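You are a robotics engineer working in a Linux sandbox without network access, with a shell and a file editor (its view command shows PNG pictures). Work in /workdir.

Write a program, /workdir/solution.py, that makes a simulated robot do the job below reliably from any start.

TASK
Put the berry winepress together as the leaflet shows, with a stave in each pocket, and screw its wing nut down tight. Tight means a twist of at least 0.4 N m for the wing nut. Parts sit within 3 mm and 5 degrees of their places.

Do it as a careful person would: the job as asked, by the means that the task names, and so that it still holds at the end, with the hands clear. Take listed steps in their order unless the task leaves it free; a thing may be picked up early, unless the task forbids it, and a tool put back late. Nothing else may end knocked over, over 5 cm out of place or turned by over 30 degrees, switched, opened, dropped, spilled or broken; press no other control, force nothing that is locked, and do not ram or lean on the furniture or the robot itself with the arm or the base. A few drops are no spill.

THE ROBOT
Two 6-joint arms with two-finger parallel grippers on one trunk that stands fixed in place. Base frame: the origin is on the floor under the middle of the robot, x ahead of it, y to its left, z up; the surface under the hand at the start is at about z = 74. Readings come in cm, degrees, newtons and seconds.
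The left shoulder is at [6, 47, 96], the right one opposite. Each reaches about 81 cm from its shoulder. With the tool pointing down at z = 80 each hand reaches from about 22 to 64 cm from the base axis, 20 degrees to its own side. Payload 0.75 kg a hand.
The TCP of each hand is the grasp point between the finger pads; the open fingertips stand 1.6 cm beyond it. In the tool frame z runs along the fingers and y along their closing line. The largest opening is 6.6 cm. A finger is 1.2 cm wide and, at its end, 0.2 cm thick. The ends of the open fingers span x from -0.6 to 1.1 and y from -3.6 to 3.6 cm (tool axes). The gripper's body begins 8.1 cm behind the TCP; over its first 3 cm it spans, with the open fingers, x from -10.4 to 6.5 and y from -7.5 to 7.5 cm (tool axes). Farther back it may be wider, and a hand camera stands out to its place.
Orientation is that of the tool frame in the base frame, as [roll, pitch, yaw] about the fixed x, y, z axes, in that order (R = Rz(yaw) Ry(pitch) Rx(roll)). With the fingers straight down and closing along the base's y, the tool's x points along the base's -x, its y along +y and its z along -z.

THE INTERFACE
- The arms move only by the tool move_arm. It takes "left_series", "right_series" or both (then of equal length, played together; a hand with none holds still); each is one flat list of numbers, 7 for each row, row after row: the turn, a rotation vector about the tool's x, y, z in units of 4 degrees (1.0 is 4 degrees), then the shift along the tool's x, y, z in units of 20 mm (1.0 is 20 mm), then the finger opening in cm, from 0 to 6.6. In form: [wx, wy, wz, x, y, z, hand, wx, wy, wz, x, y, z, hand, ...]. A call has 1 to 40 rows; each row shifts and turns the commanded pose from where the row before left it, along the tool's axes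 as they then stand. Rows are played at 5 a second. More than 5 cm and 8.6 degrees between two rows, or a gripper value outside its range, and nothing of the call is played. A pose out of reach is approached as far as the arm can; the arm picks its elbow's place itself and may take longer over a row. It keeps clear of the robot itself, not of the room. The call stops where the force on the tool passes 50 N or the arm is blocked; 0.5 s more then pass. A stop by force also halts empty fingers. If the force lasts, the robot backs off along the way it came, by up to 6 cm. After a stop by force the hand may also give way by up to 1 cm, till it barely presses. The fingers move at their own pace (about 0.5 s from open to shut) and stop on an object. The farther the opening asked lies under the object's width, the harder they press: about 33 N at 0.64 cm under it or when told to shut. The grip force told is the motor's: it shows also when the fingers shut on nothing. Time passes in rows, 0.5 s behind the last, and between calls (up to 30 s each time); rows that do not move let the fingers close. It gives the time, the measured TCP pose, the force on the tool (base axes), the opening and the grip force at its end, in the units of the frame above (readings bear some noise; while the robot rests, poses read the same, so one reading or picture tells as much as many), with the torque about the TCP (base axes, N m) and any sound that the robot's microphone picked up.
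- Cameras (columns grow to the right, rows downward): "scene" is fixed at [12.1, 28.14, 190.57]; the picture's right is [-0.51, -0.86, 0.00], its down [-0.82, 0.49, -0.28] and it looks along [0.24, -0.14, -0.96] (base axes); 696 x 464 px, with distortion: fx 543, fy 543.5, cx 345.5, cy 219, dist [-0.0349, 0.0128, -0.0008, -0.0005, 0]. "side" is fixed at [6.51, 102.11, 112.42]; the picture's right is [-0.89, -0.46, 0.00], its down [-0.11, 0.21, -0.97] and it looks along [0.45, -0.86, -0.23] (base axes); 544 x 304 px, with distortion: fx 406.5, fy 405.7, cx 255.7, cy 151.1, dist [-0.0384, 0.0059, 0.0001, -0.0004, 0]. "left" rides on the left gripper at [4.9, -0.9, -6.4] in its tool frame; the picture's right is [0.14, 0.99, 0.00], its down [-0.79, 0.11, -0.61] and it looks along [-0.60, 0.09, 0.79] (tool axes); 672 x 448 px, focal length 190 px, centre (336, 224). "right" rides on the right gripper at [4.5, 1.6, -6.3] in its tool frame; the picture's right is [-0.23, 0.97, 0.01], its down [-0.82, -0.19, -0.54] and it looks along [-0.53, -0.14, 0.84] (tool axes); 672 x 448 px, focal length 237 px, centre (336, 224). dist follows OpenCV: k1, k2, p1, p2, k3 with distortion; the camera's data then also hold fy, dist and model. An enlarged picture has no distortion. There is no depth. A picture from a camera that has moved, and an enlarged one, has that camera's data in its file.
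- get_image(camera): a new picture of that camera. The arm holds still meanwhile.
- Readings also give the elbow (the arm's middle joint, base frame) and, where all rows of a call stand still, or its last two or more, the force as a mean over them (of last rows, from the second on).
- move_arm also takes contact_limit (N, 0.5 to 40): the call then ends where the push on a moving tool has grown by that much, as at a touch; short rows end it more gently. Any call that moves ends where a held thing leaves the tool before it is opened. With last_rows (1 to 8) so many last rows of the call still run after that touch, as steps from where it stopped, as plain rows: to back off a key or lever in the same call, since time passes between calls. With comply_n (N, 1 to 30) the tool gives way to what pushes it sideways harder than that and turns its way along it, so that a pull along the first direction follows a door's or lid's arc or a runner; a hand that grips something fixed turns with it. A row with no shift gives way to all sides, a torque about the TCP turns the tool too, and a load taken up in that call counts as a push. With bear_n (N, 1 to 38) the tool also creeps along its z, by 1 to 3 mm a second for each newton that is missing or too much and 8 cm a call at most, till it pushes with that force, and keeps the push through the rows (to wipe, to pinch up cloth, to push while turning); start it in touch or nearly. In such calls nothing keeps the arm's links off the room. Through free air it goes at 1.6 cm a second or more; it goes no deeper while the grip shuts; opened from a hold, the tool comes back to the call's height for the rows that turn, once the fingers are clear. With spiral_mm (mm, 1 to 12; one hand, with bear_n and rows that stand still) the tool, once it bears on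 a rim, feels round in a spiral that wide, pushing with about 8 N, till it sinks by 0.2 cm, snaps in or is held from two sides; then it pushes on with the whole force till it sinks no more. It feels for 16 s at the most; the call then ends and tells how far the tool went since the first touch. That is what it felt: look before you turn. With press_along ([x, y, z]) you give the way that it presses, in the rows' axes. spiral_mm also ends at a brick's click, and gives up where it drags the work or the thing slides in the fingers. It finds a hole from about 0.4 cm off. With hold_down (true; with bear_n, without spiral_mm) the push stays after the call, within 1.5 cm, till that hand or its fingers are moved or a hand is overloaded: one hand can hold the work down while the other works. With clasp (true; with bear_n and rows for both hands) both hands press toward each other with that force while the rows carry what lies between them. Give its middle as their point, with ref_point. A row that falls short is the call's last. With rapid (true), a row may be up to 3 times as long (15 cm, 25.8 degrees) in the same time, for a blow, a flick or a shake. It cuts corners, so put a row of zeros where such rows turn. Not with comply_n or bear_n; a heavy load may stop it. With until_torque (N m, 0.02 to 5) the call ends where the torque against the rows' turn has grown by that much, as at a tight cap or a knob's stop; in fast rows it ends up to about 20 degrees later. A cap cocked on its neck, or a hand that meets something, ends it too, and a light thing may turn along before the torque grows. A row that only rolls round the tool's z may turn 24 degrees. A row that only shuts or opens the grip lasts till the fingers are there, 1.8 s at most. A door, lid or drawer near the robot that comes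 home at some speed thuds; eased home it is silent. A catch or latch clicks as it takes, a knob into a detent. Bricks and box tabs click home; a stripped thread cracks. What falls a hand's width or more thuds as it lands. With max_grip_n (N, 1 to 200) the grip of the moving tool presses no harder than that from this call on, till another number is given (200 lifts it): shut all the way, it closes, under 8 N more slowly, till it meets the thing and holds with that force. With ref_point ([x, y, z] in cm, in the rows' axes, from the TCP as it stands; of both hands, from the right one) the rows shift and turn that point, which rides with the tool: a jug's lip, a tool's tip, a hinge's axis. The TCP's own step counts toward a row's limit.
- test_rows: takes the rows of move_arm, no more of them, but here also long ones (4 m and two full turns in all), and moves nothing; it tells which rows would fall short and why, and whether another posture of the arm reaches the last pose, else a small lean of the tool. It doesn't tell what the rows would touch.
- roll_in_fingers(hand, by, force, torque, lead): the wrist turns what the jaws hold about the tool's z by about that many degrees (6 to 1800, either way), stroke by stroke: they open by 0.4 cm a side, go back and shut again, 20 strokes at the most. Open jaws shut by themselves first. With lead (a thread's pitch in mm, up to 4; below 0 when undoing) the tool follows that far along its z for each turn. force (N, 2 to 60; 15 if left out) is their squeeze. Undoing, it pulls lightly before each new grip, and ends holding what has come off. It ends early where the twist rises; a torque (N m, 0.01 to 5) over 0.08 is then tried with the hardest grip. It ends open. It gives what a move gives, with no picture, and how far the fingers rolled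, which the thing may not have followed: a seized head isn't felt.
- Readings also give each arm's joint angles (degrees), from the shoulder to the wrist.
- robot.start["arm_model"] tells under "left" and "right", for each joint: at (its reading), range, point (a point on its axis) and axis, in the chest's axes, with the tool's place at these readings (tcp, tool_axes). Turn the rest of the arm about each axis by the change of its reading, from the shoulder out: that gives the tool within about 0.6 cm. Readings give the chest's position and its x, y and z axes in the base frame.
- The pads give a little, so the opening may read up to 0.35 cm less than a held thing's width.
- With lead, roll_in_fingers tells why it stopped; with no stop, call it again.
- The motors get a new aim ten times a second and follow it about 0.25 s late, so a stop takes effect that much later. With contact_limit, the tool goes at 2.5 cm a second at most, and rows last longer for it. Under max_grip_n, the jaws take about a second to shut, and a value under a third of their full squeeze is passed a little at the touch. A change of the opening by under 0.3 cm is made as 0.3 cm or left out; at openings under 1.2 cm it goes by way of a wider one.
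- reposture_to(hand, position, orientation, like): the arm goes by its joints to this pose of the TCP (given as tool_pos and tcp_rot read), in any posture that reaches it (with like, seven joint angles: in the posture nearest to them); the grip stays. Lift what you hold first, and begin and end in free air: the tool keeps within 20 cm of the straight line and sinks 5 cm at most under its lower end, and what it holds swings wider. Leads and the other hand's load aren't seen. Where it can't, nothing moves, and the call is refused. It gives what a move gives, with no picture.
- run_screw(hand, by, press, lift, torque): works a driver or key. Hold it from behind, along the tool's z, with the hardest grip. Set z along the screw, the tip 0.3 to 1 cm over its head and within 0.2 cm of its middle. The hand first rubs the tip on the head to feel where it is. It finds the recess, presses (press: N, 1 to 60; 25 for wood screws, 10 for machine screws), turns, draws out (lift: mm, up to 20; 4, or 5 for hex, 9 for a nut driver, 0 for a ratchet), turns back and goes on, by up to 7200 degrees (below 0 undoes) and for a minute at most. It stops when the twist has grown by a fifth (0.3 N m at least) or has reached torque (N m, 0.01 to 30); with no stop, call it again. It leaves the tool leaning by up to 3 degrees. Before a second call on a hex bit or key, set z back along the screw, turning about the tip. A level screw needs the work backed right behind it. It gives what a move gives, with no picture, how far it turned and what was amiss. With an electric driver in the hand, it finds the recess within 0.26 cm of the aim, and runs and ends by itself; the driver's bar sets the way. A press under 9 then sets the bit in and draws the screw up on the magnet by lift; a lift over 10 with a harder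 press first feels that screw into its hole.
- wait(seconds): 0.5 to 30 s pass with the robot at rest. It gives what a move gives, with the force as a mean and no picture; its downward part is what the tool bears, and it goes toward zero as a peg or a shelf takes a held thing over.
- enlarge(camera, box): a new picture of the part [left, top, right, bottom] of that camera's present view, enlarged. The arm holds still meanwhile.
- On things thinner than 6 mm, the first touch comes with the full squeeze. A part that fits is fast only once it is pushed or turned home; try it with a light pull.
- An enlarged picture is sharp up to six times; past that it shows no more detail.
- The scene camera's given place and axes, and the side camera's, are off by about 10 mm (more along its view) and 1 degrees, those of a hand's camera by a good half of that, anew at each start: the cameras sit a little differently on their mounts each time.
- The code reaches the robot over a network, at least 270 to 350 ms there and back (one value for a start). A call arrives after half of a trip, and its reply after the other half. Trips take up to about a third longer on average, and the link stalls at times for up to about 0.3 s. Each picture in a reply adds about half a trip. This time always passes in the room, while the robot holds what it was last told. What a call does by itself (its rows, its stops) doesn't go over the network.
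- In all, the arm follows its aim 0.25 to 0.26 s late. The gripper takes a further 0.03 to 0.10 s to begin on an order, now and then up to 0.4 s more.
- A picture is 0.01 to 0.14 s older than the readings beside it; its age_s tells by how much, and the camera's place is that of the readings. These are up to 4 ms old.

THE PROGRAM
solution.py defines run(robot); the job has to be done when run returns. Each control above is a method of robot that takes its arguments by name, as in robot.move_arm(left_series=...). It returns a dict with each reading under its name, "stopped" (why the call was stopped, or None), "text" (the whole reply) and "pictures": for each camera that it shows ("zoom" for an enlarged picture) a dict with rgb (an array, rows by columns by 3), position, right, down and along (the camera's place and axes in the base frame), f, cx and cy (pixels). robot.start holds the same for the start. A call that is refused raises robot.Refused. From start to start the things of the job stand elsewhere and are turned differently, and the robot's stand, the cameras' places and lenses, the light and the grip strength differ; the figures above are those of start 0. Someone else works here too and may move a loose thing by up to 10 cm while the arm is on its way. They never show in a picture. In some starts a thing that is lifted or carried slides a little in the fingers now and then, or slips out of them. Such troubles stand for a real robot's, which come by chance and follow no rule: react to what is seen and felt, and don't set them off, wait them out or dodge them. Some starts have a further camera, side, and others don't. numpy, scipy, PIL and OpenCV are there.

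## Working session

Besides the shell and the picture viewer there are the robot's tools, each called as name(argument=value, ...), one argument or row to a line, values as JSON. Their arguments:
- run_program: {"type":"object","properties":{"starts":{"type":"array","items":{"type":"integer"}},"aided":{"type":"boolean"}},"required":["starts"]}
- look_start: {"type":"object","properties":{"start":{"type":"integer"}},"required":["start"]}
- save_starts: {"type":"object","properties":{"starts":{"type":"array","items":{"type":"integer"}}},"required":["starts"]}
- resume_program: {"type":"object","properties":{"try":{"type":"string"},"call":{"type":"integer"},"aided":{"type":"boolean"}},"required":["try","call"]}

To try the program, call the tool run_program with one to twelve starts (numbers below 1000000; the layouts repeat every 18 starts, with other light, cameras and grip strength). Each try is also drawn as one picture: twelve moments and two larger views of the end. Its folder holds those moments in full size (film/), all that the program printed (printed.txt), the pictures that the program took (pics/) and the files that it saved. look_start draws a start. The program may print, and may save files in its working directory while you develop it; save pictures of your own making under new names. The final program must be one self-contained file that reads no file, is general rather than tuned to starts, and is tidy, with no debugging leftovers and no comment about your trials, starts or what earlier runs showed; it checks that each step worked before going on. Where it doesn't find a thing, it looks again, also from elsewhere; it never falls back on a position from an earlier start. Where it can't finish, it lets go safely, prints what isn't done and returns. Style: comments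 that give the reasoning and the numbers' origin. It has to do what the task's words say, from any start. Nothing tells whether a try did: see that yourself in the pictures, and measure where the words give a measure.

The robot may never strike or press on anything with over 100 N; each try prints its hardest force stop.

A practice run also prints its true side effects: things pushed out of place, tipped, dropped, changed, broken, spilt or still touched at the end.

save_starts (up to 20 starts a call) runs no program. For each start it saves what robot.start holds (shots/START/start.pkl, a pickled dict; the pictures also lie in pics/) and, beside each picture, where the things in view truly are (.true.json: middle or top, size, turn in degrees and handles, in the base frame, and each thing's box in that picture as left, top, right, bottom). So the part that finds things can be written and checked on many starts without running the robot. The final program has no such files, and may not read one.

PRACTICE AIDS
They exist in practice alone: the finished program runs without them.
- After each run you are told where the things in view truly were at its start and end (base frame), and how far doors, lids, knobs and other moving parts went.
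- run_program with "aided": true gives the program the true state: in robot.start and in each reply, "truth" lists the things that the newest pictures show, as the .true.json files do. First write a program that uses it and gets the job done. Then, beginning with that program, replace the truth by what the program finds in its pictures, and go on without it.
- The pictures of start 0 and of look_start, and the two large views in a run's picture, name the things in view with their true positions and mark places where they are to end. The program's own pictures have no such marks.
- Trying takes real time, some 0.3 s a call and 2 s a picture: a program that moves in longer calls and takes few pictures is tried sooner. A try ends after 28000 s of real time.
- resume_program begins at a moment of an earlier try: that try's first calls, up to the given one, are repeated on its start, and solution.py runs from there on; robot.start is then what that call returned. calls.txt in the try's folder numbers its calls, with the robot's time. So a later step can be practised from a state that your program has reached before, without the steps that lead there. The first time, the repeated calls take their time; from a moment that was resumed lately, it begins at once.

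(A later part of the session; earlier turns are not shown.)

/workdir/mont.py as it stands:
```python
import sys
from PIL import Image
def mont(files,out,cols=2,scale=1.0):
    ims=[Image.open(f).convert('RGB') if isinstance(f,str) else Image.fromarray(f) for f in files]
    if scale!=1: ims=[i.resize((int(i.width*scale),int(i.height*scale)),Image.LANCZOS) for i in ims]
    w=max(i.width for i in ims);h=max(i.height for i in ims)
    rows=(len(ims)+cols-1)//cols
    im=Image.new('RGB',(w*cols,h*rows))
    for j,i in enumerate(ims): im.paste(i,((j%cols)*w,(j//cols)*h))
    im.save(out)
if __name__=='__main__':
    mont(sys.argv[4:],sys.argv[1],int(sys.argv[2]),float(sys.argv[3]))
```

```bash
cd /workdir; cat runs/003_start1/printed.txt | cut -c1-400; python3 mont.py /tmp/a.png 3 1 $(ls runs/003_start1/pics/*zoom*.png | head -9)
```

```text
/workdir/runs/003_start1 3.13.15 (main, Aug  5 2026, 12:25:43) [GCC 15.3.0] 2
[218, 162, 336, 228] 4.60 times; it has an f, cx and cy of its own (307, 544, 3) 0.48787569999694824
[218, 229, 308, 280] 5.99 times; it has an f, cx and cy of its own (307, 544, 3) 0.5120837688446045
[296, 161, 387, 211] 5.95 times; it has an f, cx and cy of its own (307, 544, 3) 0.5535016059875488
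[130, 236, 221, 287] 5.94 times; it has an f, cx and cy of its own (307, 544, 3) 0.5155971050262451
[256, 210, 347, 261] 5.96 times; it has an f, cx and cy of its own (307, 544, 3) 0.5136890411376953
[334, 157, 425, 208] 5.93 times; it has an f, cx and cy of its own (307, 544, 3) 0.48890161514282227
[246, 170, 337, 221] 5.97 times; it has an f, cx and cy of its own (307, 544, 3) 0.5524132251739502
[171, 198, 261, 249] 6.01 times; it has an f, cx and cy of its own (307, 544, 3) 0.538707971572876
[257, 147, 348, 197] 5.97 times; it has an f, cx and cy of its own (307, 544, 3) 0.5207462310791016
[329, 157, 445, 234] 5.96 times; it has an f, cx and cy of its own (460, 696, 3) 0.6730031967163086
[208, 228, 324, 305] 5.93 times; it has an f, cx and cy of its own (460, 696, 3) 0.7548859119415283
[432, 189, 548, 266] 5.88 times; it has an f, cx and cy of its own (460, 696, 3) 0.7097439765930176
[180, 164, 296, 241] 5.89 times; it has an f, cx and cy of its own (460, 696, 3) 0.6946268081665039
[281, 223, 397, 301] 5.89 times; it has an f, cx and cy of its own (460, 696, 3) 0.7241644859313965
[515, 209, 631, 286] 5.71 times; it has an f, cx and cy of its own (460, 696, 3) 0.722675085067749
[388, 144, 504, 222] 5.84 times; it has an f, cx and cy of its own (460, 696, 3) 0.7784068584442139
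[256, 139, 372, 217] 5.86 times; it has an f, cx and cy of its own (460, 696, 3) 0.6933729648590088
[478, 104, 594, 181] 5.74 times; it has an f, cx and cy of its own (460, 696, 3) 0.6827309131622314
time_s: 10.5
left_tool_pos: [39.42, 27.45, 103.66]
left_tcp_rot: [179.7, -0.2, 179.9]
left_force: [-12.2, 6.8, -6.2]
left_ft_torque: [-0.04, -0.26, -0.04]
left_grip_width: 6.59
left_gripper_force: 0.0
left_joint angles: [30.4, 5.6, 0.0, 87.5, -0.2, 87.2, 30.3]
left_elbow: [13.7, 42.52, 125.29]
right_tool_pos: [35.61, -42.41, 114.15]
right_tcp_rot: [-179.6, -0.4, -179.9]
right_force: [3.0, -1.7, 5.5]
right_ft_torque: [0.04, 0.3, 0.05]
right_grip_width: 6.59
right_gripper_force: 0.1
right_joint angles: [9.0, -9.2, 0.0, 84.6, -0.4, 105.1, 8.8]
right_elbow: [7.09, -46.81, 126.59]
left joints allow a turn about the tool's z of: [200.0, -140.0]
chest position: [0.01, -0.0, 96.0]
chest axes: [[1.0, 0.0, 0.0], [0.0, 1.0, 0.0], [0.0, 0.0, 1.0]]
dict_keys(['stopped', 'text', 'time_s', 'left_tool_pos', 'left_tcp_rot', 'left_force', 'left_ft_torque', 'left_grip_width', 'left_gripper_force', 'left_joint angles', 'left_elbow', 'right_tool_pos', 'right_tcp_rot', 'right_force', 'right_ft_torque', 'right_grip_width', 'right_gripper_force', 'right_joint angles', 'right_elbow', "left joints allow a turn about the tool's z of", 'chest position', 'c
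time_s: 11.8
left_tool_pos: [39.44, 27.4, 103.67]
left_tcp_rot: [179.7, -0.2, 179.9]
left_force: [-12.9, 8.2, -6.2]
left_mean force: [-12.24, 8.03, -6.22]
left_ft_torque: [-0.1, -0.29, -0.01]
left_grip_width: 6.59
left_gripper_force: 0.1
left_joint angles: [30.5, 5.7, 0.0, 87.4, -0.2, 87.2, 30.3]
left_elbow: [13.7, 42.52, 125.29]
right_tool_pos: [35.61, -42.41, 114.15]
right_tcp_rot: [-179.6, -0.4, -179.9]
right_force: [4.7, -0.2, 5.3]
right_mean force: [4.15, -0.18, 4.83]
right_ft_torque: [0.03, 0.28, 0.0]
right_grip_width: 6.59
right_gripper_force: 0.1
right_joint angles: [9.0, -9.2, 0.0, 84.6, -0.4, 105.1, 8.8]
right_elbow: [7.09, -46.81, 126.59]
chest position: [0.01, -0.0, 96.0]
chest axes: [[1.0, 0.0, 0.0], [0.0, 1.0, 0.0], [0.0, 0.0, 1.0]]
taken
dict_keys(['stopped', 'text', 'taken', 'truth', 'pictures']) dict_keys(['left'])
2.00 times; it has an f, cx and cy of its own
{'position': array([ 34.2 ,  26.16, 110.08]), 'right': array([-0.2505,  0.9676, -0.0318]), 'down': array([0.7561, 0.2161, 0.6177]), 'along': array([ 0.6046,  0.1307, -0.7858]), 'f': 439.0, 'cx': 336.0, 'cy': 224.0, 'age_s': 0.019, 'rgb': (448, 672, 3)}
1.00 times; it has an f, cx and cy of its own
{'position': array([ 34.2 ,  26.16, 110.08]), 'right': array([-0.2505,  0.9676, -0.0318]), 'down': array([0.7561, 0.2161, 0.6177]), 'along': array([ 0.6046,  0.1307, -0.7858]), 'f': 219.5, 'cx': 336.0, 'cy': 224.0, 'age_s': 0.026, 'rgb': (448, 672, 3)}
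2.24 times; it has an f, cx and cy of its own
{'position': array([ 34.2 ,  26.16, 110.08]), 'right': array([-0.2505,  0.9676, -0.0318]), 'down': array([0.7561, 0.2161, 0.6177]), 'along': array([ 0.6046,  0.1307, -0.7858]), 'f': 491.7, 'cx': 360.6, 'cy': 277.8, 'age_s': 0.032, 'rgb': (448, 672, 3)}
{'stopped': None, 'text': 'left hand would fall short: row 1, 2, 3 (row 1: the arm is stretched; short by 13.2 cm and 0.0 degrees; no clear posture reaches the last pose from here)', 'left hand would fall short': 'row 1, 2, 3 (row 1: the arm is stretched; short by 13.2 cm and 0.0 degrees; no clear posture reaches the last pose from here)', 'truth': [{'name': 'stave', 'centre': [37.8, 27.4, 78.8], 
```

View /tmp/a.png

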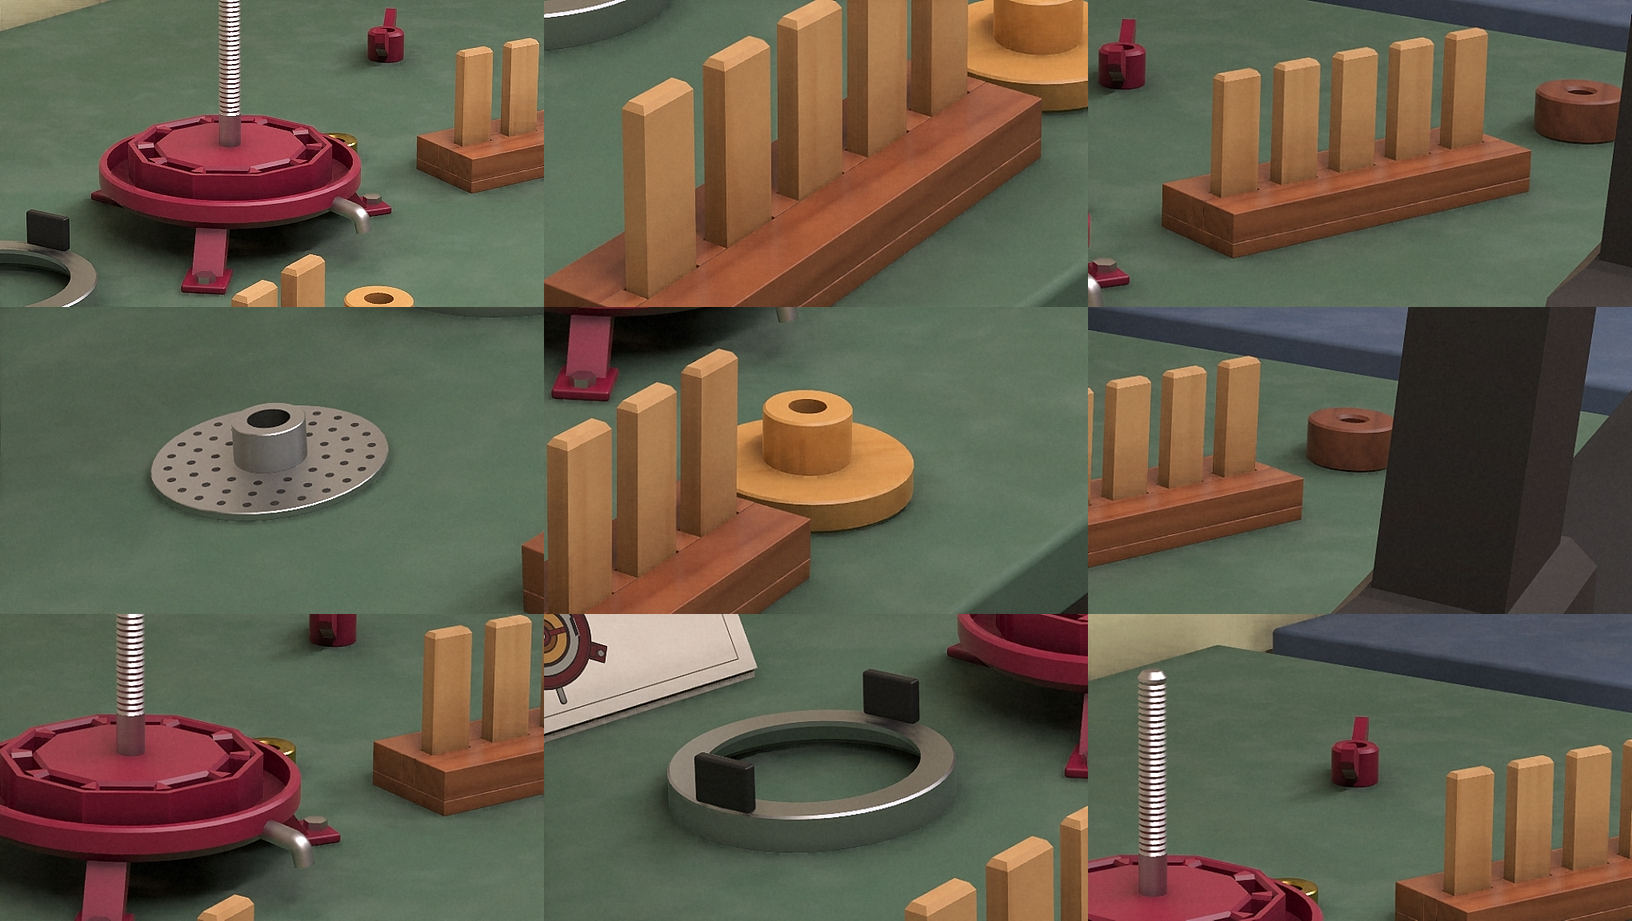

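save_starts(
  starts=[18,19,20,21,36,37],
)

```text
shots/18: start.pkl, pics/000_scene.true.json, pics/000_right.true.json, pics/000_left.true.json, pics/000_side.true.json
shots/19: start.pkl, pics/000_scene.true.json, pics/000_right.true.json, pics/000_left.true.json, pics/000_side.true.json
shots/20: start.pkl, pics/000_scene.true.json, pics/000_right.true.json, pics/000_left.true.json, pics/000_side.true.json
shots/21: start.pkl, pics/000_scene.true.json, pics/000_right.true.json, pics/000_left.true.json, pics/000_side.true.json
shots/36: start.pkl, pics/000_scene.true.json, pics/000_right.true.json, pics/000_left.true.json, pics/000_side.true.json
shots/37: start.pkl, pics/000_scene.true.json, pics/000_right.true.json, pics/000_left.true.json, pics/000_side.true.json
```

```bash
cd /workdir; cat > /tmp/a.py <<'E'
import pickle, json, numpy as np, cv2, os
np.set_printoptions(precision=1,suppress=True,linewidth=200)
def proj(c,P):
    d=P-c['position']; z=d@c['along']; x=d@c['right']/z; y=d@c['down']/z
    k=c['dist']; r2=x*x+y*y; g=1+k[0]*r2+k[1]*r2*r2
    return np.stack([c['cx']+c['f']*x*g,c['cy']+c['fy']*y*g],-1)
for i in list(range(22))+[36,37]:
    s=pickle.load(open(f'shots/{i}/start.pkl','rb')); c=s['pictures']['scene']
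    X,Y=np.meshgrid(np.arange(25,80,.25),np.arange(-35,35,.25),indexing='ij')
    u=proj(c,np.stack([X,Y,X*0+78.5],-1)).astype(np.float32)
    im=cv2.remap(c['rgb'],u[...,0],u[...,1],cv2.INTER_LINEAR).astype(float)
    red=((im[...,0]>1.8*im[...,1])&(im[...,2]>0.75*im[...,1])).astype(np.float32)
    green=((im[...,1]>1.1*im[...,0])).astype(np.float32)
    k=np.zeros((61,61),np.float32); cv2.circle(k,(30,30),30,1,-1)
    sc=cv2.filter2D(red-2*green,-1,k); j=np.unravel_index(sc.argmax(),sc.shape); p=np.array([X[j],Y[j]])
    th=json.load(open(f'shots/{i}/pics/000_scene.true.json'))['things']
    d=[t for t in th if t['name']=='drain disc'][0]
    print(i,p,'L %.1f R %.1f'%(np.hypot(*(p-[6,47])),np.hypot(*(p-[6,-47]))),'%.2f'%(sc.max()/k.sum()),d['centre'],d['size'],'side' in s['pictures'],c['position'])
E
python3 /tmp/a.py
```

```text
0 [57.   7.8] L 64.4 R 74.8 0.24 [57.0, 51.8, 74.9] [8.3, 8.3, 1.8] True [ 12.1  28.1 190.6]
1 [51. -8.] L 71.1 R 59.5 0.97 [54.4, 26.0, 75.1] [8.1, 8.1, 1.7] True [  9.7   0.9 193.9]
2 [54.  -6.5] L 71.9 R 62.8 0.84 [64.4, 45.5, 74.3] [8.4, 8.4, 1.8] True [ 55.1 -13.9 226.8]
3 [50.8  9. ] L 58.7 R 71.7 0.92 [46.7, 35.7, 75.5] [8.2, 8.2, 1.8] True [ 73.6 -14.2 198.8]
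4 [48.2  6.2] L 58.7 R 68.0 0.92 [31.9, 9.2, 74.3] [8.3, 8.3, 1.8] True [ 56.1 -10.4 198.7]
5 [48.   1.5] L 61.9 R 64.2 0.54 [43.6, 46.8, 75.4] [8.6, 8.6, 1.9] True [ 13.9  18.1 193.9]
6 [43.2 16.8] L 48.0 R 73.8 0.94 [40.9, 57.3, 74.0] [8.3, 8.3, 1.8] True [ 29.5  26.6 226.7]
7 [57.5 -3.8] L 72.3 R 67.3 0.96 [49.6, 39.0, 74.6] [8.4, 8.4, 1.8] True [ 25.1  15.5 192.6]
8 [46.2 -1. ] L 62.6 R 61.1 0.88 [52.5, 41.5, 74.7] [8.5, 8.5, 1.8] True [ 37.6  15.1 231.2]
9 [45.  -9.8] L 68.9 R 53.9 0.52 [56.2, -22.6, 75.2] [7.8, 7.8, 1.7] True [-12.3  -6.7 224.8]
10 [56.5 -3.8] L 71.6 R 66.5 0.83 [66.0, -15.6, 75.8] [8.0, 8.0, 1.7] True [ 19.  -19.9 188.1]
11 [59.  3.] L 68.9 R 72.9 0.96 [63.3, -23.1, 74.2] [8.1, 8.1, 1.7] True [ 49.1 -10.8 195.3]
12 [50.2 -0.8] L 65.1 R 64.0 0.55 [39.1, 38.4, 74.0] [8.1, 8.1, 1.7] True [ 14.    4.4 188.8]
13 [56.5  9.8] L 62.8 R 76.0 0.12 [48.6, 58.0, 74.2] [8.9, 8.9, 1.9] True [ 13.8  34.6 194. ]
14 [50.8 -6.2] L 69.6 R 60.5 0.93 [63.0, 30.0, 74.8] [8.7, 8.7, 1.9] True [ 32.3  34.4 187.5]
15 [ 46.8 -13.2] L 72.7 R 52.9 0.94 [47.7, 17.6, 74.4] [8.8, 8.8, 1.9] True [ 41.1  32.5 222.8]
16 [54.8 -2.2] L 69.3 R 66.2 0.94 [50.2, 42.2, 75.3] [7.8, 7.8, 1.7] True [ 29.6  32.9 188.2]
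17 [56.5 -1.5] L 70.0 R 68.0 0.96 [58.3, 50.0, 74.8] [8.2, 8.2, 1.8] True [ 66.9  27.9 191.7]
18 [54.5  9. ] L 61.6 R 74.1 0.01 [57.1, 51.7, 74.9] [8.3, 8.3, 1.8] True [ 52.   22.3 194.3]
19 [53. -6.] L 70.8 R 62.4 0.27 [54.4, 26.0, 75.1] [8.1, 8.1, 1.7] True [  6.3  13.2 191.2]
20 [50.  -2.8] L 66.4 R 62.4 0.46 [64.4, 45.5, 74.3] [8.4, 8.4, 1.8] True [ -8.   21.4 218.5]
21 [51.8 10. ] L 58.8 R 73.1 0.95 [46.7, 35.7, 75.5] [8.2, 8.2, 1.8] True [ 71.5 -20.7 198.2]
36 [58.   9.5] L 64.1 R 76.8 0.45 [57.0, 51.8, 74.9] [8.3, 8.3, 1.8] True [-12.3  24.2 220. ]
37 [ 51.5 -10.5] L 73.3 R 58.3 0.62 [54.4, 26.0, 75.1] [8.1, 8.1, 1.7] True [ 26.8  25.2 191.8]
```

```bash
mkdir -p /workdir/dev; cd /workdir; cat > dev/k0.py <<'E'
import numpy as np, pickle
from scipy.spatial.transform import Rotation as Ro
D=np.pi/180
def Rx(a): c,s=np.cos(a),np.sin(a); return np.array([[1,0,0],[0,c,-s],[0,s,c]])
def Ry(a): c,s=np.cos(a),np.sin(a); return np.array([[c,0,s],[0,1,0],[-s,0,c]])
def Rz(a): c,s=np.cos(a),np.sin(a); return np.array([[c,-s,0],[s,c,0],[0,0,1]])
def pose(R=np.eye(3),p=(0,0,0)):
    T=np.eye(4); T[:3,:3]=R; T[:3,3]=p; return T
def inv(T): return pose(T[:3,:3].T,-T[:3,:3].T@T[:3,3])
def rv(R): return Ro.from_matrix(R).as_rotvec()
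def ex(v): return Ro.from_rotvec(v).as_matrix()
SH={'left':np.array([6,47,96.]),'right':np.array([6,-47,96.])}
L1=np.hypot(6,30);A1=np.arctan2(6,30);L2=30.;L3=20.
def fk(h,q):
    R=Rz(q[0])@Ry(q[1]); p=SH[h]+R@[6,0,30]; R=R@Ry(q[2]); p=p+R[:,2]*L2
    R=R@Rz(q[3])@Ry(q[4])@Rz(q[5]); return pose(R,p+R[:,2]*L3)
def ik(h,T):
    w=T[:3,3]-L3*T[:3,2]-SH[h]; d=np.linalg.norm(w)
    if d>L1+L2-1e-3: return None
    q0=np.arctan2(w[1],w[0]); bend=np.arccos((d*d-L1*L1-L2*L2)/(2*L1*L2))
    q1=np.arctan2(np.hypot(w[0],w[1]),w[2])-np.arctan2(L2*np.sin(bend),L1+L2*np.cos(bend))-A1
    q2=bend+A1; M=(Rz(q0)@Ry(q1+q2)).T@T[:3,:3]
    return np.array([q0,q1,q2,np.arctan2(M[1,2],M[0,2]),np.arccos(np.clip(M[2,2],-1,1)),np.arctan2(M[2,1],-M[2,0])])
def read(r,h): return pose(Ro.from_euler('xyz',r[h+'_tcp_rot'],degrees=True).as_matrix(),r[h+'_tool_pos'])
def toolR(az,tilt,roll=0): return Rz(az)@Ry(np.pi-tilt)@Rz(roll)
def camT(c): 
    R=np.stack([c['right'],c['down'],c['along']],1); u,_,v=np.linalg.svd(R); return pose(u@v,c['position'])
class Bot:
    def __init__(s,robot):
        s.r=robot; s.last=robot.start; s.log=[]
        s.cmd={h:read(robot.start,h) for h in SH}; s.open={h:6.6 for h in SH}
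        s.cam={c:{k:v for k,v in p.items()} for c,p in robot.start['pictures'].items()}
        s.mount={h:inv(s.cmd[h])@camT(s.cam[h]) for h in SH}
    def path(s,h,Ts,op=None,**kw):
        if op is not None: s.open[h]=op
        for i in range(0,len(Ts),40):
            rows=[]
            for T in Ts[i:i+40]:
                d=inv(s.cmd[h])@T; rows+=list(rv(d[:3,:3])/D/4)+list(d[:3,3]/2)+[s.open[h]]; s.cmd[h]=T
            r=s.r.move_arm(**{h+'_series':[float(x) for x in rows]},**kw); s.last=r
            s.log.append(dict(kind='move',h=h,cmd=s.cmd[h],n=len(rows)//7,kw=kw,r={k:v for k,v in r.items() if k!='pictures'}))
            if r['stopped']: print('stopped',r['stopped']); break
        return r
    def joint(s,h,T,op=None):
        a=ik(h,s.cmd[h]); b=ik(h,T); n=2
        while True:
            Ts=[fk(h,a+(b-a)*t) for t in np.linspace(0,1,n+1)]
            ds=[inv(x)@y for x,y in zip(Ts,Ts[1:])]
            if max(np.linalg.norm(d[:3,3]) for d in ds)<3 and max(np.linalg.norm(rv(d[:3,:3])) for d in ds)<8*D and abs(b-a).max()/n<12*D: break
            n+=1
        return s.path(h,Ts[1:],op)
    def line(s,h,T,step=1.,op=None,**kw):
        A=s.cmd[h]; v=rv(A[:3,:3].T@T[:3,:3]); d=T[:3,3]-A[:3,3]
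        n=int(max(np.linalg.norm(d)/step,np.linalg.norm(v)/(6*D)))+1
        return s.path(h,[pose(A[:3,:3]@ex(v*t),A[:3,3]+d*t) for t in np.arange(1,n+1)/n],op,**kw)
    def wait(s,h,t=.5):
        r=s.r.wait(seconds=t); s.last=r
        s.log.append(dict(kind='wait',h=h,cmd=s.cmd[h],r={k:v for k,v in r.items() if k!='pictures'})); return r
    def look(s,cam,P=None,rad=None,tag=''):
        c=s.cam[cam]; H,W=c['rgb'].shape[:2]
        if P is None: box=[0,0,W,H]
        else:
            T=read(s.last,cam)@s.mount[cam] if cam in SH else camT(c)
            x=(np.asarray(P)+rad*np.vstack([np.eye(3),-np.eye(3)])-T[:3,3])@T[:3,:3]
            u=x[:,:2]/np.maximum(x[:,2:],.5)*c['f']+[c['cx'],c['cy']]
            lo=np.clip(u.min(0),0,[W-40,H-40]); hi=np.clip(u.max(0),40,[W,H]); box=[int(v) for v in (*lo,*hi)]
        r=s.r.enlarge(camera=cam,box=box)
        s.log.append(dict(kind='pic',cam=cam,tag=tag,pic=r['pictures']['zoom'],truth=r.get('truth'),r={k:v for k,v in s.last.items() if k not in('pictures','truth')}))
    def save(s): pickle.dump(s.log,open('log.pkl','wb'))
E
cat > solution.py <<'E'
import sys; sys.path.insert(0,'/workdir/dev')
from k0 import *
def run(robot):
    b=Bot(robot); B=np.array([51,-8,79.])
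    try:
        b.look('scene',B+[0,0,2],9,'base'); b.look('side',B+[0,0,3],10,'base')
        h='right'
        T0=pose(toolR(40*D,25*D),[48,-20,96]); b.joint(h,T0); b.wait(h); b.wait(h,2)
        for ax in range(3):
            for st in [.2]*6+[-.2]*10+[.2]*4:
                T=b.cmd[h].copy(); T[ax,3]+=st; b.path(h,[T])
        rng=np.random.default_rng(0)
        for h in ['right','left']:
            home=b.cmd[h] if h=='left' else pose(toolR(0,0),[40,-45,105])
            n=0; az0=np.arctan2(*(B-SH[h])[1::-1])
            while n<22:
                R=toolR(az0+rng.uniform(-70,70)*D,rng.uniform(0,55)*D,rng.uniform(-170,170)*D if n%2 else rng.uniform(-30,30)*D)
                T=pose(R,B+[rng.uniform(-16,6),rng.uniform(-18,18),rng.uniform(17,22)]); q=ik(h,T)
                if q is None or q[2]<40*D or not 20*D<q[4]<115*D or abs(q[5])>165*D or abs(q[3])>100*D: continue
                C=T@b.mount[h]; x=(B-C[:3,3])@C[:3,:3]
                if x[2]<0 or abs(x[0]/x[2])>.7 or not -.7<x[1]/x[2]<0: continue
                b.joint(h,T); b.wait(h); b.look(h,B+[0,0,2],12,'base'); n+=1
                if n<3: b.look('side',T[:3,3]-6*T[:3,2],13,'hand');b.look('scene',T[:3,3]-6*T[:3,2],13,'hand')
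            b.joint(h,home)
    finally: b.save()
E
```

```text
(no output)
```

run_program(
  starts=[1],
  aided=true,
)

```text
start 1: the program ran to its end; ended at 306 s after 207 calls; force stops 0; side effects: none; picture: runs/005_start1/film.png
truly, at the start (base frame, cm): stave middle [37.8, 27.4, 78.8], turned 85.0 degrees; stave middle [37.5, 23.6, 78.8], turned 85.0 degrees; stave middle [37.2, 19.7, 78.8], turned -97.0 degrees; stave middle [36.8, 15.9, 78.8], turned 85.0 degrees; stave middle [36.5, 12.1, 78.8], turned 85.0 degrees; stave middle [44.5, -25.7, 78.8], turned 62.0 degrees; stave middle [42.7, -29.1, 78.8], turned 62.0 degrees; stave middle [40.9, -32.5, 78.8], turned 62.0 degrees; stave middle [39.2, -35.9, 78.8], turned 62.0 degrees; stave middle [37.4, -39.3, 78.8], turned -116.0 degrees; drain disc middle [54.4, 26.0, 75.1], turned 180.0 degrees; pressing plate middle [36.9, 3.3, 75.9], turned 47.0 degrees; spacer block middle [34.7, -52.1, 75.5], turned -76.0 degrees; thrust collar middle [54.0, -24.8, 74.8], turned -112.0 degrees; hoop middle [58.4, 7.2, 75.9], turned 90.0 degrees; wing nut middle [61.8, -48.5, 75.8], turned -71.0 degrees
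truly, at the end (base frame, cm): stave middle [37.8, 27.4, 78.8], turned 85.0 degrees; stave middle [37.5, 23.6, 78.8], turned 85.0 degrees; stave middle [37.2, 19.7, 78.8], turned -97.0 degrees; stave middle [36.8, 15.9, 78.8], turned 85.0 degrees; stave middle [36.5, 12.1, 78.8], turned 85.0 degrees; stave middle [44.5, -25.7, 78.8], turned 62.0 degrees; stave middle [42.7, -29.1, 78.8], turned 62.0 degrees; stave middle [40.9, -32.5, 78.8], turned 62.0 degrees; stave middle [39.2, -35.9, 78.8], turned 62.0 degrees; stave middle [37.4, -39.3, 78.8], turned -116.0 degrees; drain disc middle [54.4, 26.0, 75.1], turned 180.0 degrees; pressing plate middle [36.9, 3.3, 75.9], turned 47.0 degrees; spacer block middle [34.7, -52.1, 75.5], turned -76.0 degrees; thrust collar middle [54.0, -24.8, 74.8], turned -112.0 degrees; hoop middle [58.4, 7.2, 75.9], turned 90.0 degrees; wing nut middle [61.8, -48.5, 75.8], turned -71.0 degrees
```

```bash
cd /workdir; df -h . | tail -1; cat > /tmp/a.py <<'E'
import sys; sys.path.insert(0,'/workdir/dev');sys.path.insert(0,'/workdir')
from k0 import *
from mont import mont
np.set_printoptions(precision=2,suppress=True,linewidth=220)
L=pickle.load(open('runs/005_start1/log.pkl','rb'))
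def myq(r,h):
    q=np.array(r[h+'_joint angles'])[[0,1,3,4,5,6]]*D
    return q*([-1,1,1,-1,1,-1] if h=='left' else 1)
k=0
for e in L:
    if e['kind']=='pic': continue
    k+=1
    h=e['h']; r=e['r']; T=read(r,h); q=myq(r,h); qc=ik(h,e['cmd']); qm=ik(h,T)
    if k<=24 or (44<k<=63 and k%2) or (k>63 and e['kind']=='wait' and k%6<2):
        print(k,e['kind'][0],r['time_s'],'dp',T[:3,3]-e['cmd'][:3,3],'dq',(qm-qc)/D,'fk',fk(h,q)[:3,3]-T[:3,3],'F',r[h+'_force'])
P=[e for e in L if e['kind']=='pic']
mont([e['pic']['rgb'] for e in P if e['tag']=='hand'],'/tmp/a.png',4,.7)
mont([e['pic']['rgb'] for e in P if e['cam'] in SH][::5],'/tmp/b.png',3,.7)
E
python3 /tmp/a.py
```

```text
/dev/vda        252G  1.6G   80G   2% /
1 m 4.0 dp [ 0.28 -0.12  0.53] dq [-0.17 -0.07 -0.93 -0.45  0.84  0.57] fk [ 0.04  0.04 -0.03] F [1.2, 1.6, 5.1]
2 w 5.3 dp [0.27 0.02 0.5 ] dq [-0.01 -0.04 -0.86 -0.5   0.53  0.57] fk [ 0.01  0.04 -0.02] F [3.1, 0.8, 6.0]
3 w 8.1 dp [0.27 0.02 0.5 ] dq [-0.01 -0.04 -0.86 -0.5   0.53  0.57] fk [ 0.01  0.04 -0.02] F [3.1, 0.9, 6.5]
4 m 9.0 dp [0.06 0.   0.4 ] dq [ 0.15 -0.28 -0.34 -0.67  0.32  0.73] fk [ 0.01  0.05 -0.06] F [0.2, 0.1, 4.1]
5 m 10.0 dp [-0.13 -0.01  0.18] dq [ 0.25 -0.35  0.15 -0.63  0.11  0.58] fk [ 0.    0.06 -0.01] F [-9.5, -5.3, -1.9]
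6 m 11.0 dp [-0.21 -0.04  0.05] dq [ 0.31 -0.34  0.34 -0.78  0.09  0.63] fk [0.07 0.   0.03] F [-12.3, -6.6, -3.1]
7 m 12.0 dp [-0.16 -0.05 -0.02] dq [ 0.26 -0.23  0.32 -0.75 -0.    0.55] fk [ 0.03  0.07 -0.03] F [-12.7, -6.1, -2.8]
8 m 13.0 dp [-0.23  0.01  0.03] dq [ 0.38 -0.31  0.34 -0.81  0.05  0.71] fk [ 0.06  0.01 -0.03] F [-12.4, -6.4, -2.1]
9 m 14.0 dp [-0.27  0.02 -0.04] dq [ 0.42 -0.33  0.51 -0.82 -0.11  0.74] fk [ 0.06  0.02 -0.03] F [-13.4, -6.7, -2.7]
10 m 14.9 dp [-0.07  0.02 -0.04] dq [ 0.23 -0.    0.03 -0.6   0.09  0.43] fk [ 0.03  0.   -0.04] F [-10.0, -4.9, -2.1]
11 m 16.0 dp [ 0.13  0.02 -0.04] dq [ 0.09  0.31 -0.43 -0.54  0.25  0.27] fk [ 0.03  0.   -0.04] F [0.2, 0.8, 0.9]
12 m 16.9 dp [ 0.18 -0.04 -0.24] dq [ 0.03  0.59 -0.53 -0.63  0.36  0.35] fk [ 0.05 -0.01 -0.03] F [8.0, 3.7, 3.2]
13 m 17.9 dp [ 0.16 -0.1  -0.57] dq [-0.05  0.85 -0.34 -0.49  0.23  0.16] fk [ 0.08 -0.   -0.05] F [8.7, 4.2, 2.3]
14 m 18.9 dp [ 0.25 -0.09 -0.73] dq [-0.12  1.2  -0.59 -0.42  0.34  0.14] fk [ 0.04 -0.   -0.06] F [11.8, 6.6, 1.0]
15 m 19.9 dp [ 0.2  -0.11 -1.07] dq [-0.08  1.5  -0.46 -0.52  0.3   0.21] fk [ 0.02  0.05 -0.03] F [13.2, 6.8, 0.8]
16 m 20.9 dp [ 0.23 -0.14 -1.28] dq [-0.17  1.81 -0.57 -0.4   0.42  0.04] fk [ 0.09 -0.01 -0.04] F [14.9, 8.8, -0.4]
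17 m 21.9 dp [ 0.18 -0.11 -1.26] dq [-0.1   1.75 -0.51 -0.43  0.42  0.13] fk [ 0.06  0.06 -0.  ] F [16.1, 7.3, 0.9]
18 m 22.9 dp [ 0.16 -0.09 -1.25] dq [-0.05  1.73 -0.49 -0.51  0.41  0.32] fk [ 0.02  0.05 -0.06] F [14.3, 8.4, 0.3]
19 m 23.9 dp [ 0.16 -0.07 -1.23] dq [-0.03  1.74 -0.53 -0.51  0.45  0.35] fk [ 0.05 -0.   -0.06] F [14.2, 7.8, 0.1]
20 m 24.9 dp [-0.04 -0.07 -1.22] dq [ 0.12  1.43 -0.1  -0.59  0.32  0.53] fk [ 0.05 -0.   -0.07] F [6.9, 4.3, -3.3]
21 m 25.9 dp [-0.24 -0.07 -1.22] dq [ 0.27  1.12  0.33 -0.66  0.17  0.7 ] fk [ 0.05 -0.   -0.07] F [-3.3, -0.3, -5.6]
22 m 26.8 dp [-0.25 -0.07 -1.02] dq [ 0.28  0.83  0.44 -0.69  0.05  0.66] fk [ 0.05  0.02 -0.03] F [-4.9, -2.2, -5.0]
23 m 27.8 dp [-0.23 -0.07 -0.69] dq [ 0.28  0.5   0.34 -0.73  0.17  0.61] fk [ 0.06 -0.01 -0.07] F [-6.5, -3.8, -4.0]
24 m 28.8 dp [-0.15 -0.22 -0.57] dq [ 0.03  0.31  0.43 -0.54  0.09  0.26] fk [ 0.04 -0.02 -0.07] F [-7.7, -3.6, -5.0]
45 m 49.6 dp [-0.13 -0.16 -1.27] dq [ 0.1   1.11  0.49 -0.59 -0.18  0.39] fk [ 0.04 -0.01 -0.01] F [-4.4, -2.6, -5.8]
47 m 51.5 dp [-0.11 -0.16 -1.45] dq [ 0.07  1.29  0.57 -0.53 -0.32  0.21] fk [0.07 0.01 0.  ] F [-3.2, -3.0, -6.4]
49 m 53.5 dp [-0.16 -0.18 -1.69] dq [ 0.08  1.51  0.61 -0.53 -0.18  0.29] fk [ 0.06  0.01 -0.01] F [-0.7, -1.0, -7.8]
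51 m 55.5 dp [-0.09 -0.12 -1.25] dq [ 0.08  1.29  0.14 -0.51  0.22  0.33] fk [ 0.05 -0.02 -0.03] F [4.9, 2.3, -2.2]
53 m 57.5 dp [ 0.09 -0.05 -0.81] dq [ 0.09  1.07 -0.25 -0.67  0.2   0.49] fk [ 0.05  0.   -0.02] F [11.9, 6.9, 1.2]
55 m 59.5 dp [ 0.15 -0.05 -0.52] dq [ 0.03  0.85 -0.43 -0.6   0.31  0.41] fk [ 0.04  0.02 -0.02] F [8.0, 6.1, 2.6]
57 m 61.5 dp [ 0.11 -0.09 -0.34] dq [ 0.05  0.59 -0.38 -0.74  0.4   0.54] fk [0.05 0.03 0.02] F [8.3, 5.5, 3.1]
59 m 63.4 dp [ 0.15 -0.05 -0.07] dq [ 0.06  0.32 -0.42 -0.73  0.3   0.67] fk [0.07 0.01 0.01] F [6.6, 3.3, 3.9]
61 m 65.4 dp [ 0.09 -0.08 -0.47] dq [ 0.09  0.6  -0.1  -0.77  0.    0.68] fk [ 0.04 -0.01 -0.03] F [0.6, 0.4, -0.6]
63 m 67.4 dp [-0.12 -0.19 -0.98] dq [ 0.06  0.84  0.37 -0.61  0.02  0.49] fk [ 0.06 -0.   -0.02] F [-2.9, -1.8, -4.1]
67 w 78.3 dp [-0.13 -0.07 -0.18] dq [ 0.25 -0.17  0.53 -0.7  -0.1   0.37] fk [ 0.05 -0.02 -0.  ] F [-13.0, -9.7, -2.3]
73 w 91.7 dp [ 0.31  0.06 -1.68] dq [ 0.04  2.58 -1.26 -0.54  0.87  0.43] fk [ 0.08  0.   -0.01] F [18.4, 13.3, 3.5]
79 w 106.7 dp [ 0.23  0.15 -1.7 ] dq [ 0.12  2.4  -0.86 -0.46  0.42  0.13] fk [0.07 0.01 0.01] F [12.1, 11.9, 0.5]
85 w 124.5 dp [-0.14 -0.04 -0.14] dq [ 0.31  0.15 -0.13 -0.72  0.51  0.34] fk [ 0.02  0.07 -0.08] F [-15.4, -13.2, -5.8]
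91 w 143.9 dp [ 0.08 -0.05 -0.12] dq [ 0.08  0.48 -0.76 -0.54  0.62 -0.13] fk [ 0.04  0.01 -0.01] F [-19.6, -8.6, -6.9]
97 w 164.0 dp [ 0.12 -0.25 -0.11] dq [-0.12  0.12 -0.09 -0.52  0.23 -0.03] fk [ 0.05 -0.04 -0.05] F [-17.4, -10.8, -4.6]
103 w 175.6 dp [ 0.23 -0.15 -0.89] dq [-0.2   1.26 -0.19 -0.62  0.13  0.02] fk [ 0.01  0.07 -0.03] F [12.0, 6.6, 0.8]
114 w 207.8 dp [ 0.01  0.08 -0.25] dq [-0.27  0.22 -0.19  1.26  0.36 -0.54] fk [-0.02 -0.05  0.01] F [-13.8, 13.9, -4.1]
120 w 225.4 dp [ 0.31 -0.04 -2.23] dq [-0.    2.49 -0.23  0.59 -0.41 -0.23] fk [ 0.05  0.01 -0.09] F [16.8, -18.0, 0.5]
126 w 236.7 dp [-0.05  0.01 -0.18] dq [-0.29  0.25 -0.09  0.69  0.26  0.04] fk [ 0.   -0.   -0.06] F [-8.4, 10.4, -2.4]
132 w 250.9 dp [ 0.23 -0.13 -2.03] dq [-0.18  2.52 -0.64  0.71  0.09 -0.04] fk [-0.04 -0.04 -0.07] F [16.4, -16.6, 1.1]
138 w 267.9 dp [ 0.24  0.08 -1.83] dq [ 0.    2.35 -0.46  0.74  0.44  0.19] fk [ 0.05 -0.03 -0.  ] F [13.3, -16.6, 0.4]
144 w 283.6 dp [ 0.11  0.07 -0.34] dq [-0.1   0.6  -0.92  1.12  0.6  -0.39] fk [-0.02 -0.03 -0.06] F [-22.0, 17.5, -3.6]
150 w 298.2 dp [ 0.17  0.03 -0.16] dq [-0.05  0.74 -0.87  0.68  0.63 -0.13] fk [ 0.06 -0.02 -0.  ] F [-12.8, 25.9, -7.5]
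```

View /tmp/a.png

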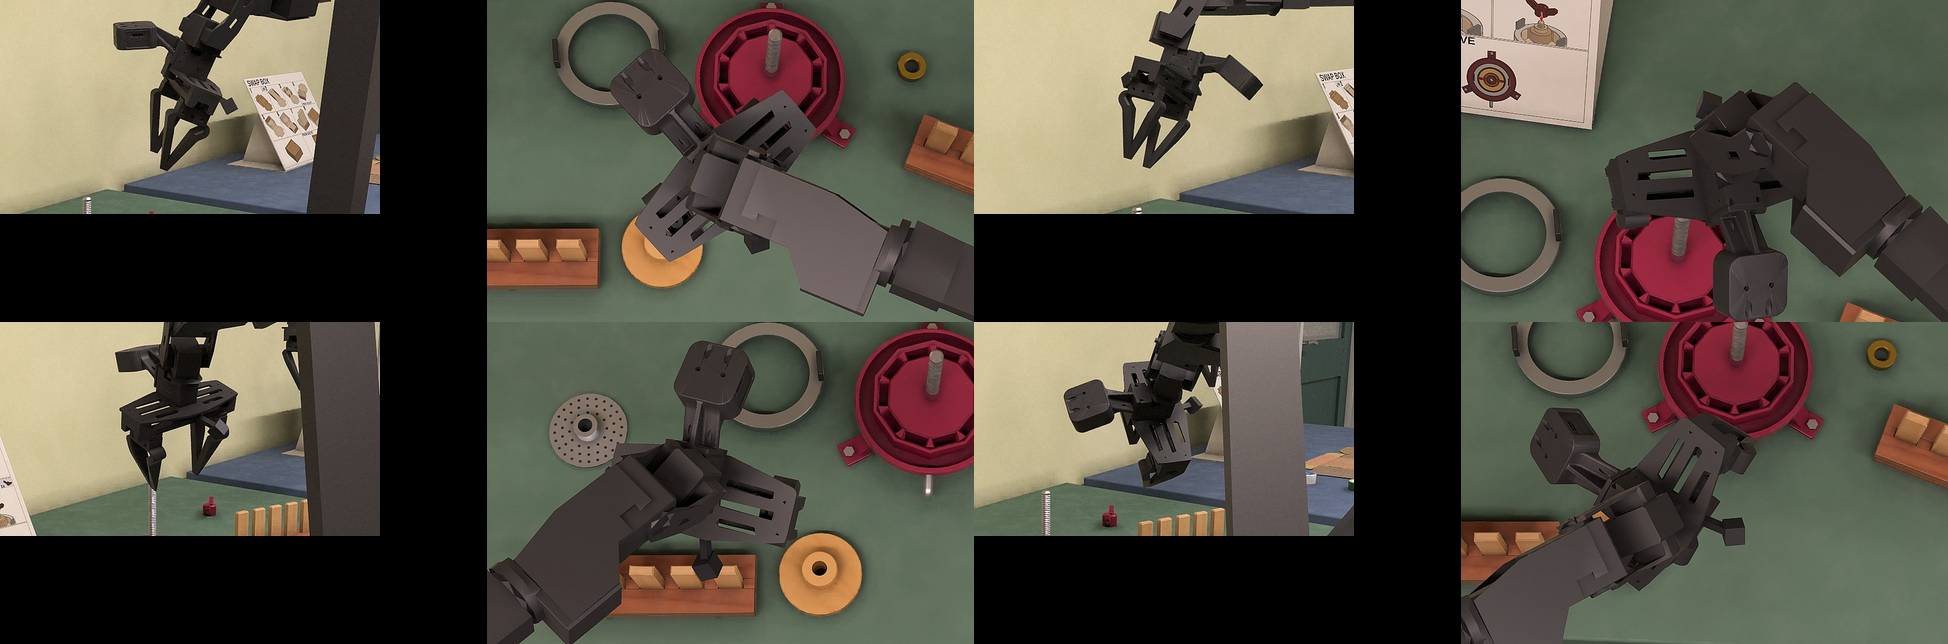

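View /tmp/b.png

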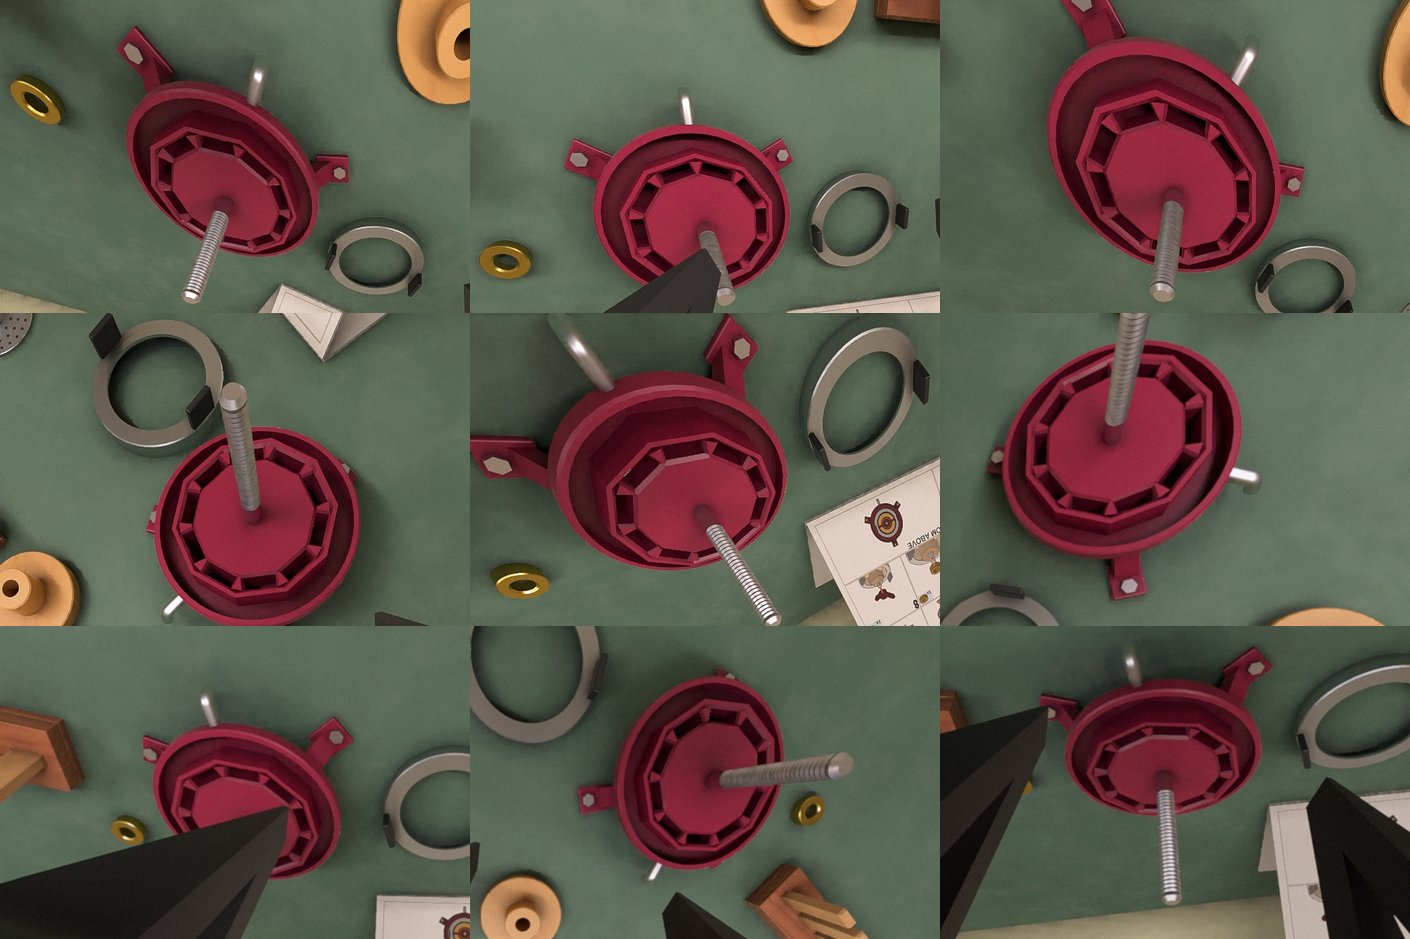

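```bash
cd /workdir; cat > /tmp/a.py <<'E'
import sys; sys.path.insert(0,'/workdir/dev');sys.path.insert(0,'/workdir')
from k0 import *
import cv2
from mont import mont
L=pickle.load(open('runs/005_start1/log.pkl','rb'))
P=[e for e in L if e['kind']=='pic']
H=[e for e in P if e['cam'] in SH]
g=lambda im:(255*(im/255.)**.6).astype(np.uint8)
a=cv2.resize(g(H[25]['pic']['rgb'][70:300,100:400]),None,fx=3,fy=3,interpolation=cv2.INTER_CUBIC)
b=cv2.resize(g(H[10]['pic']['rgb'][120:350,160:460]),None,fx=3,fy=3,interpolation=cv2.INTER_CUBIC)
mont([a,b],'/tmp/a.png',2,1)
E
python3 /tmp/a.py
```

```text
(no output)
```

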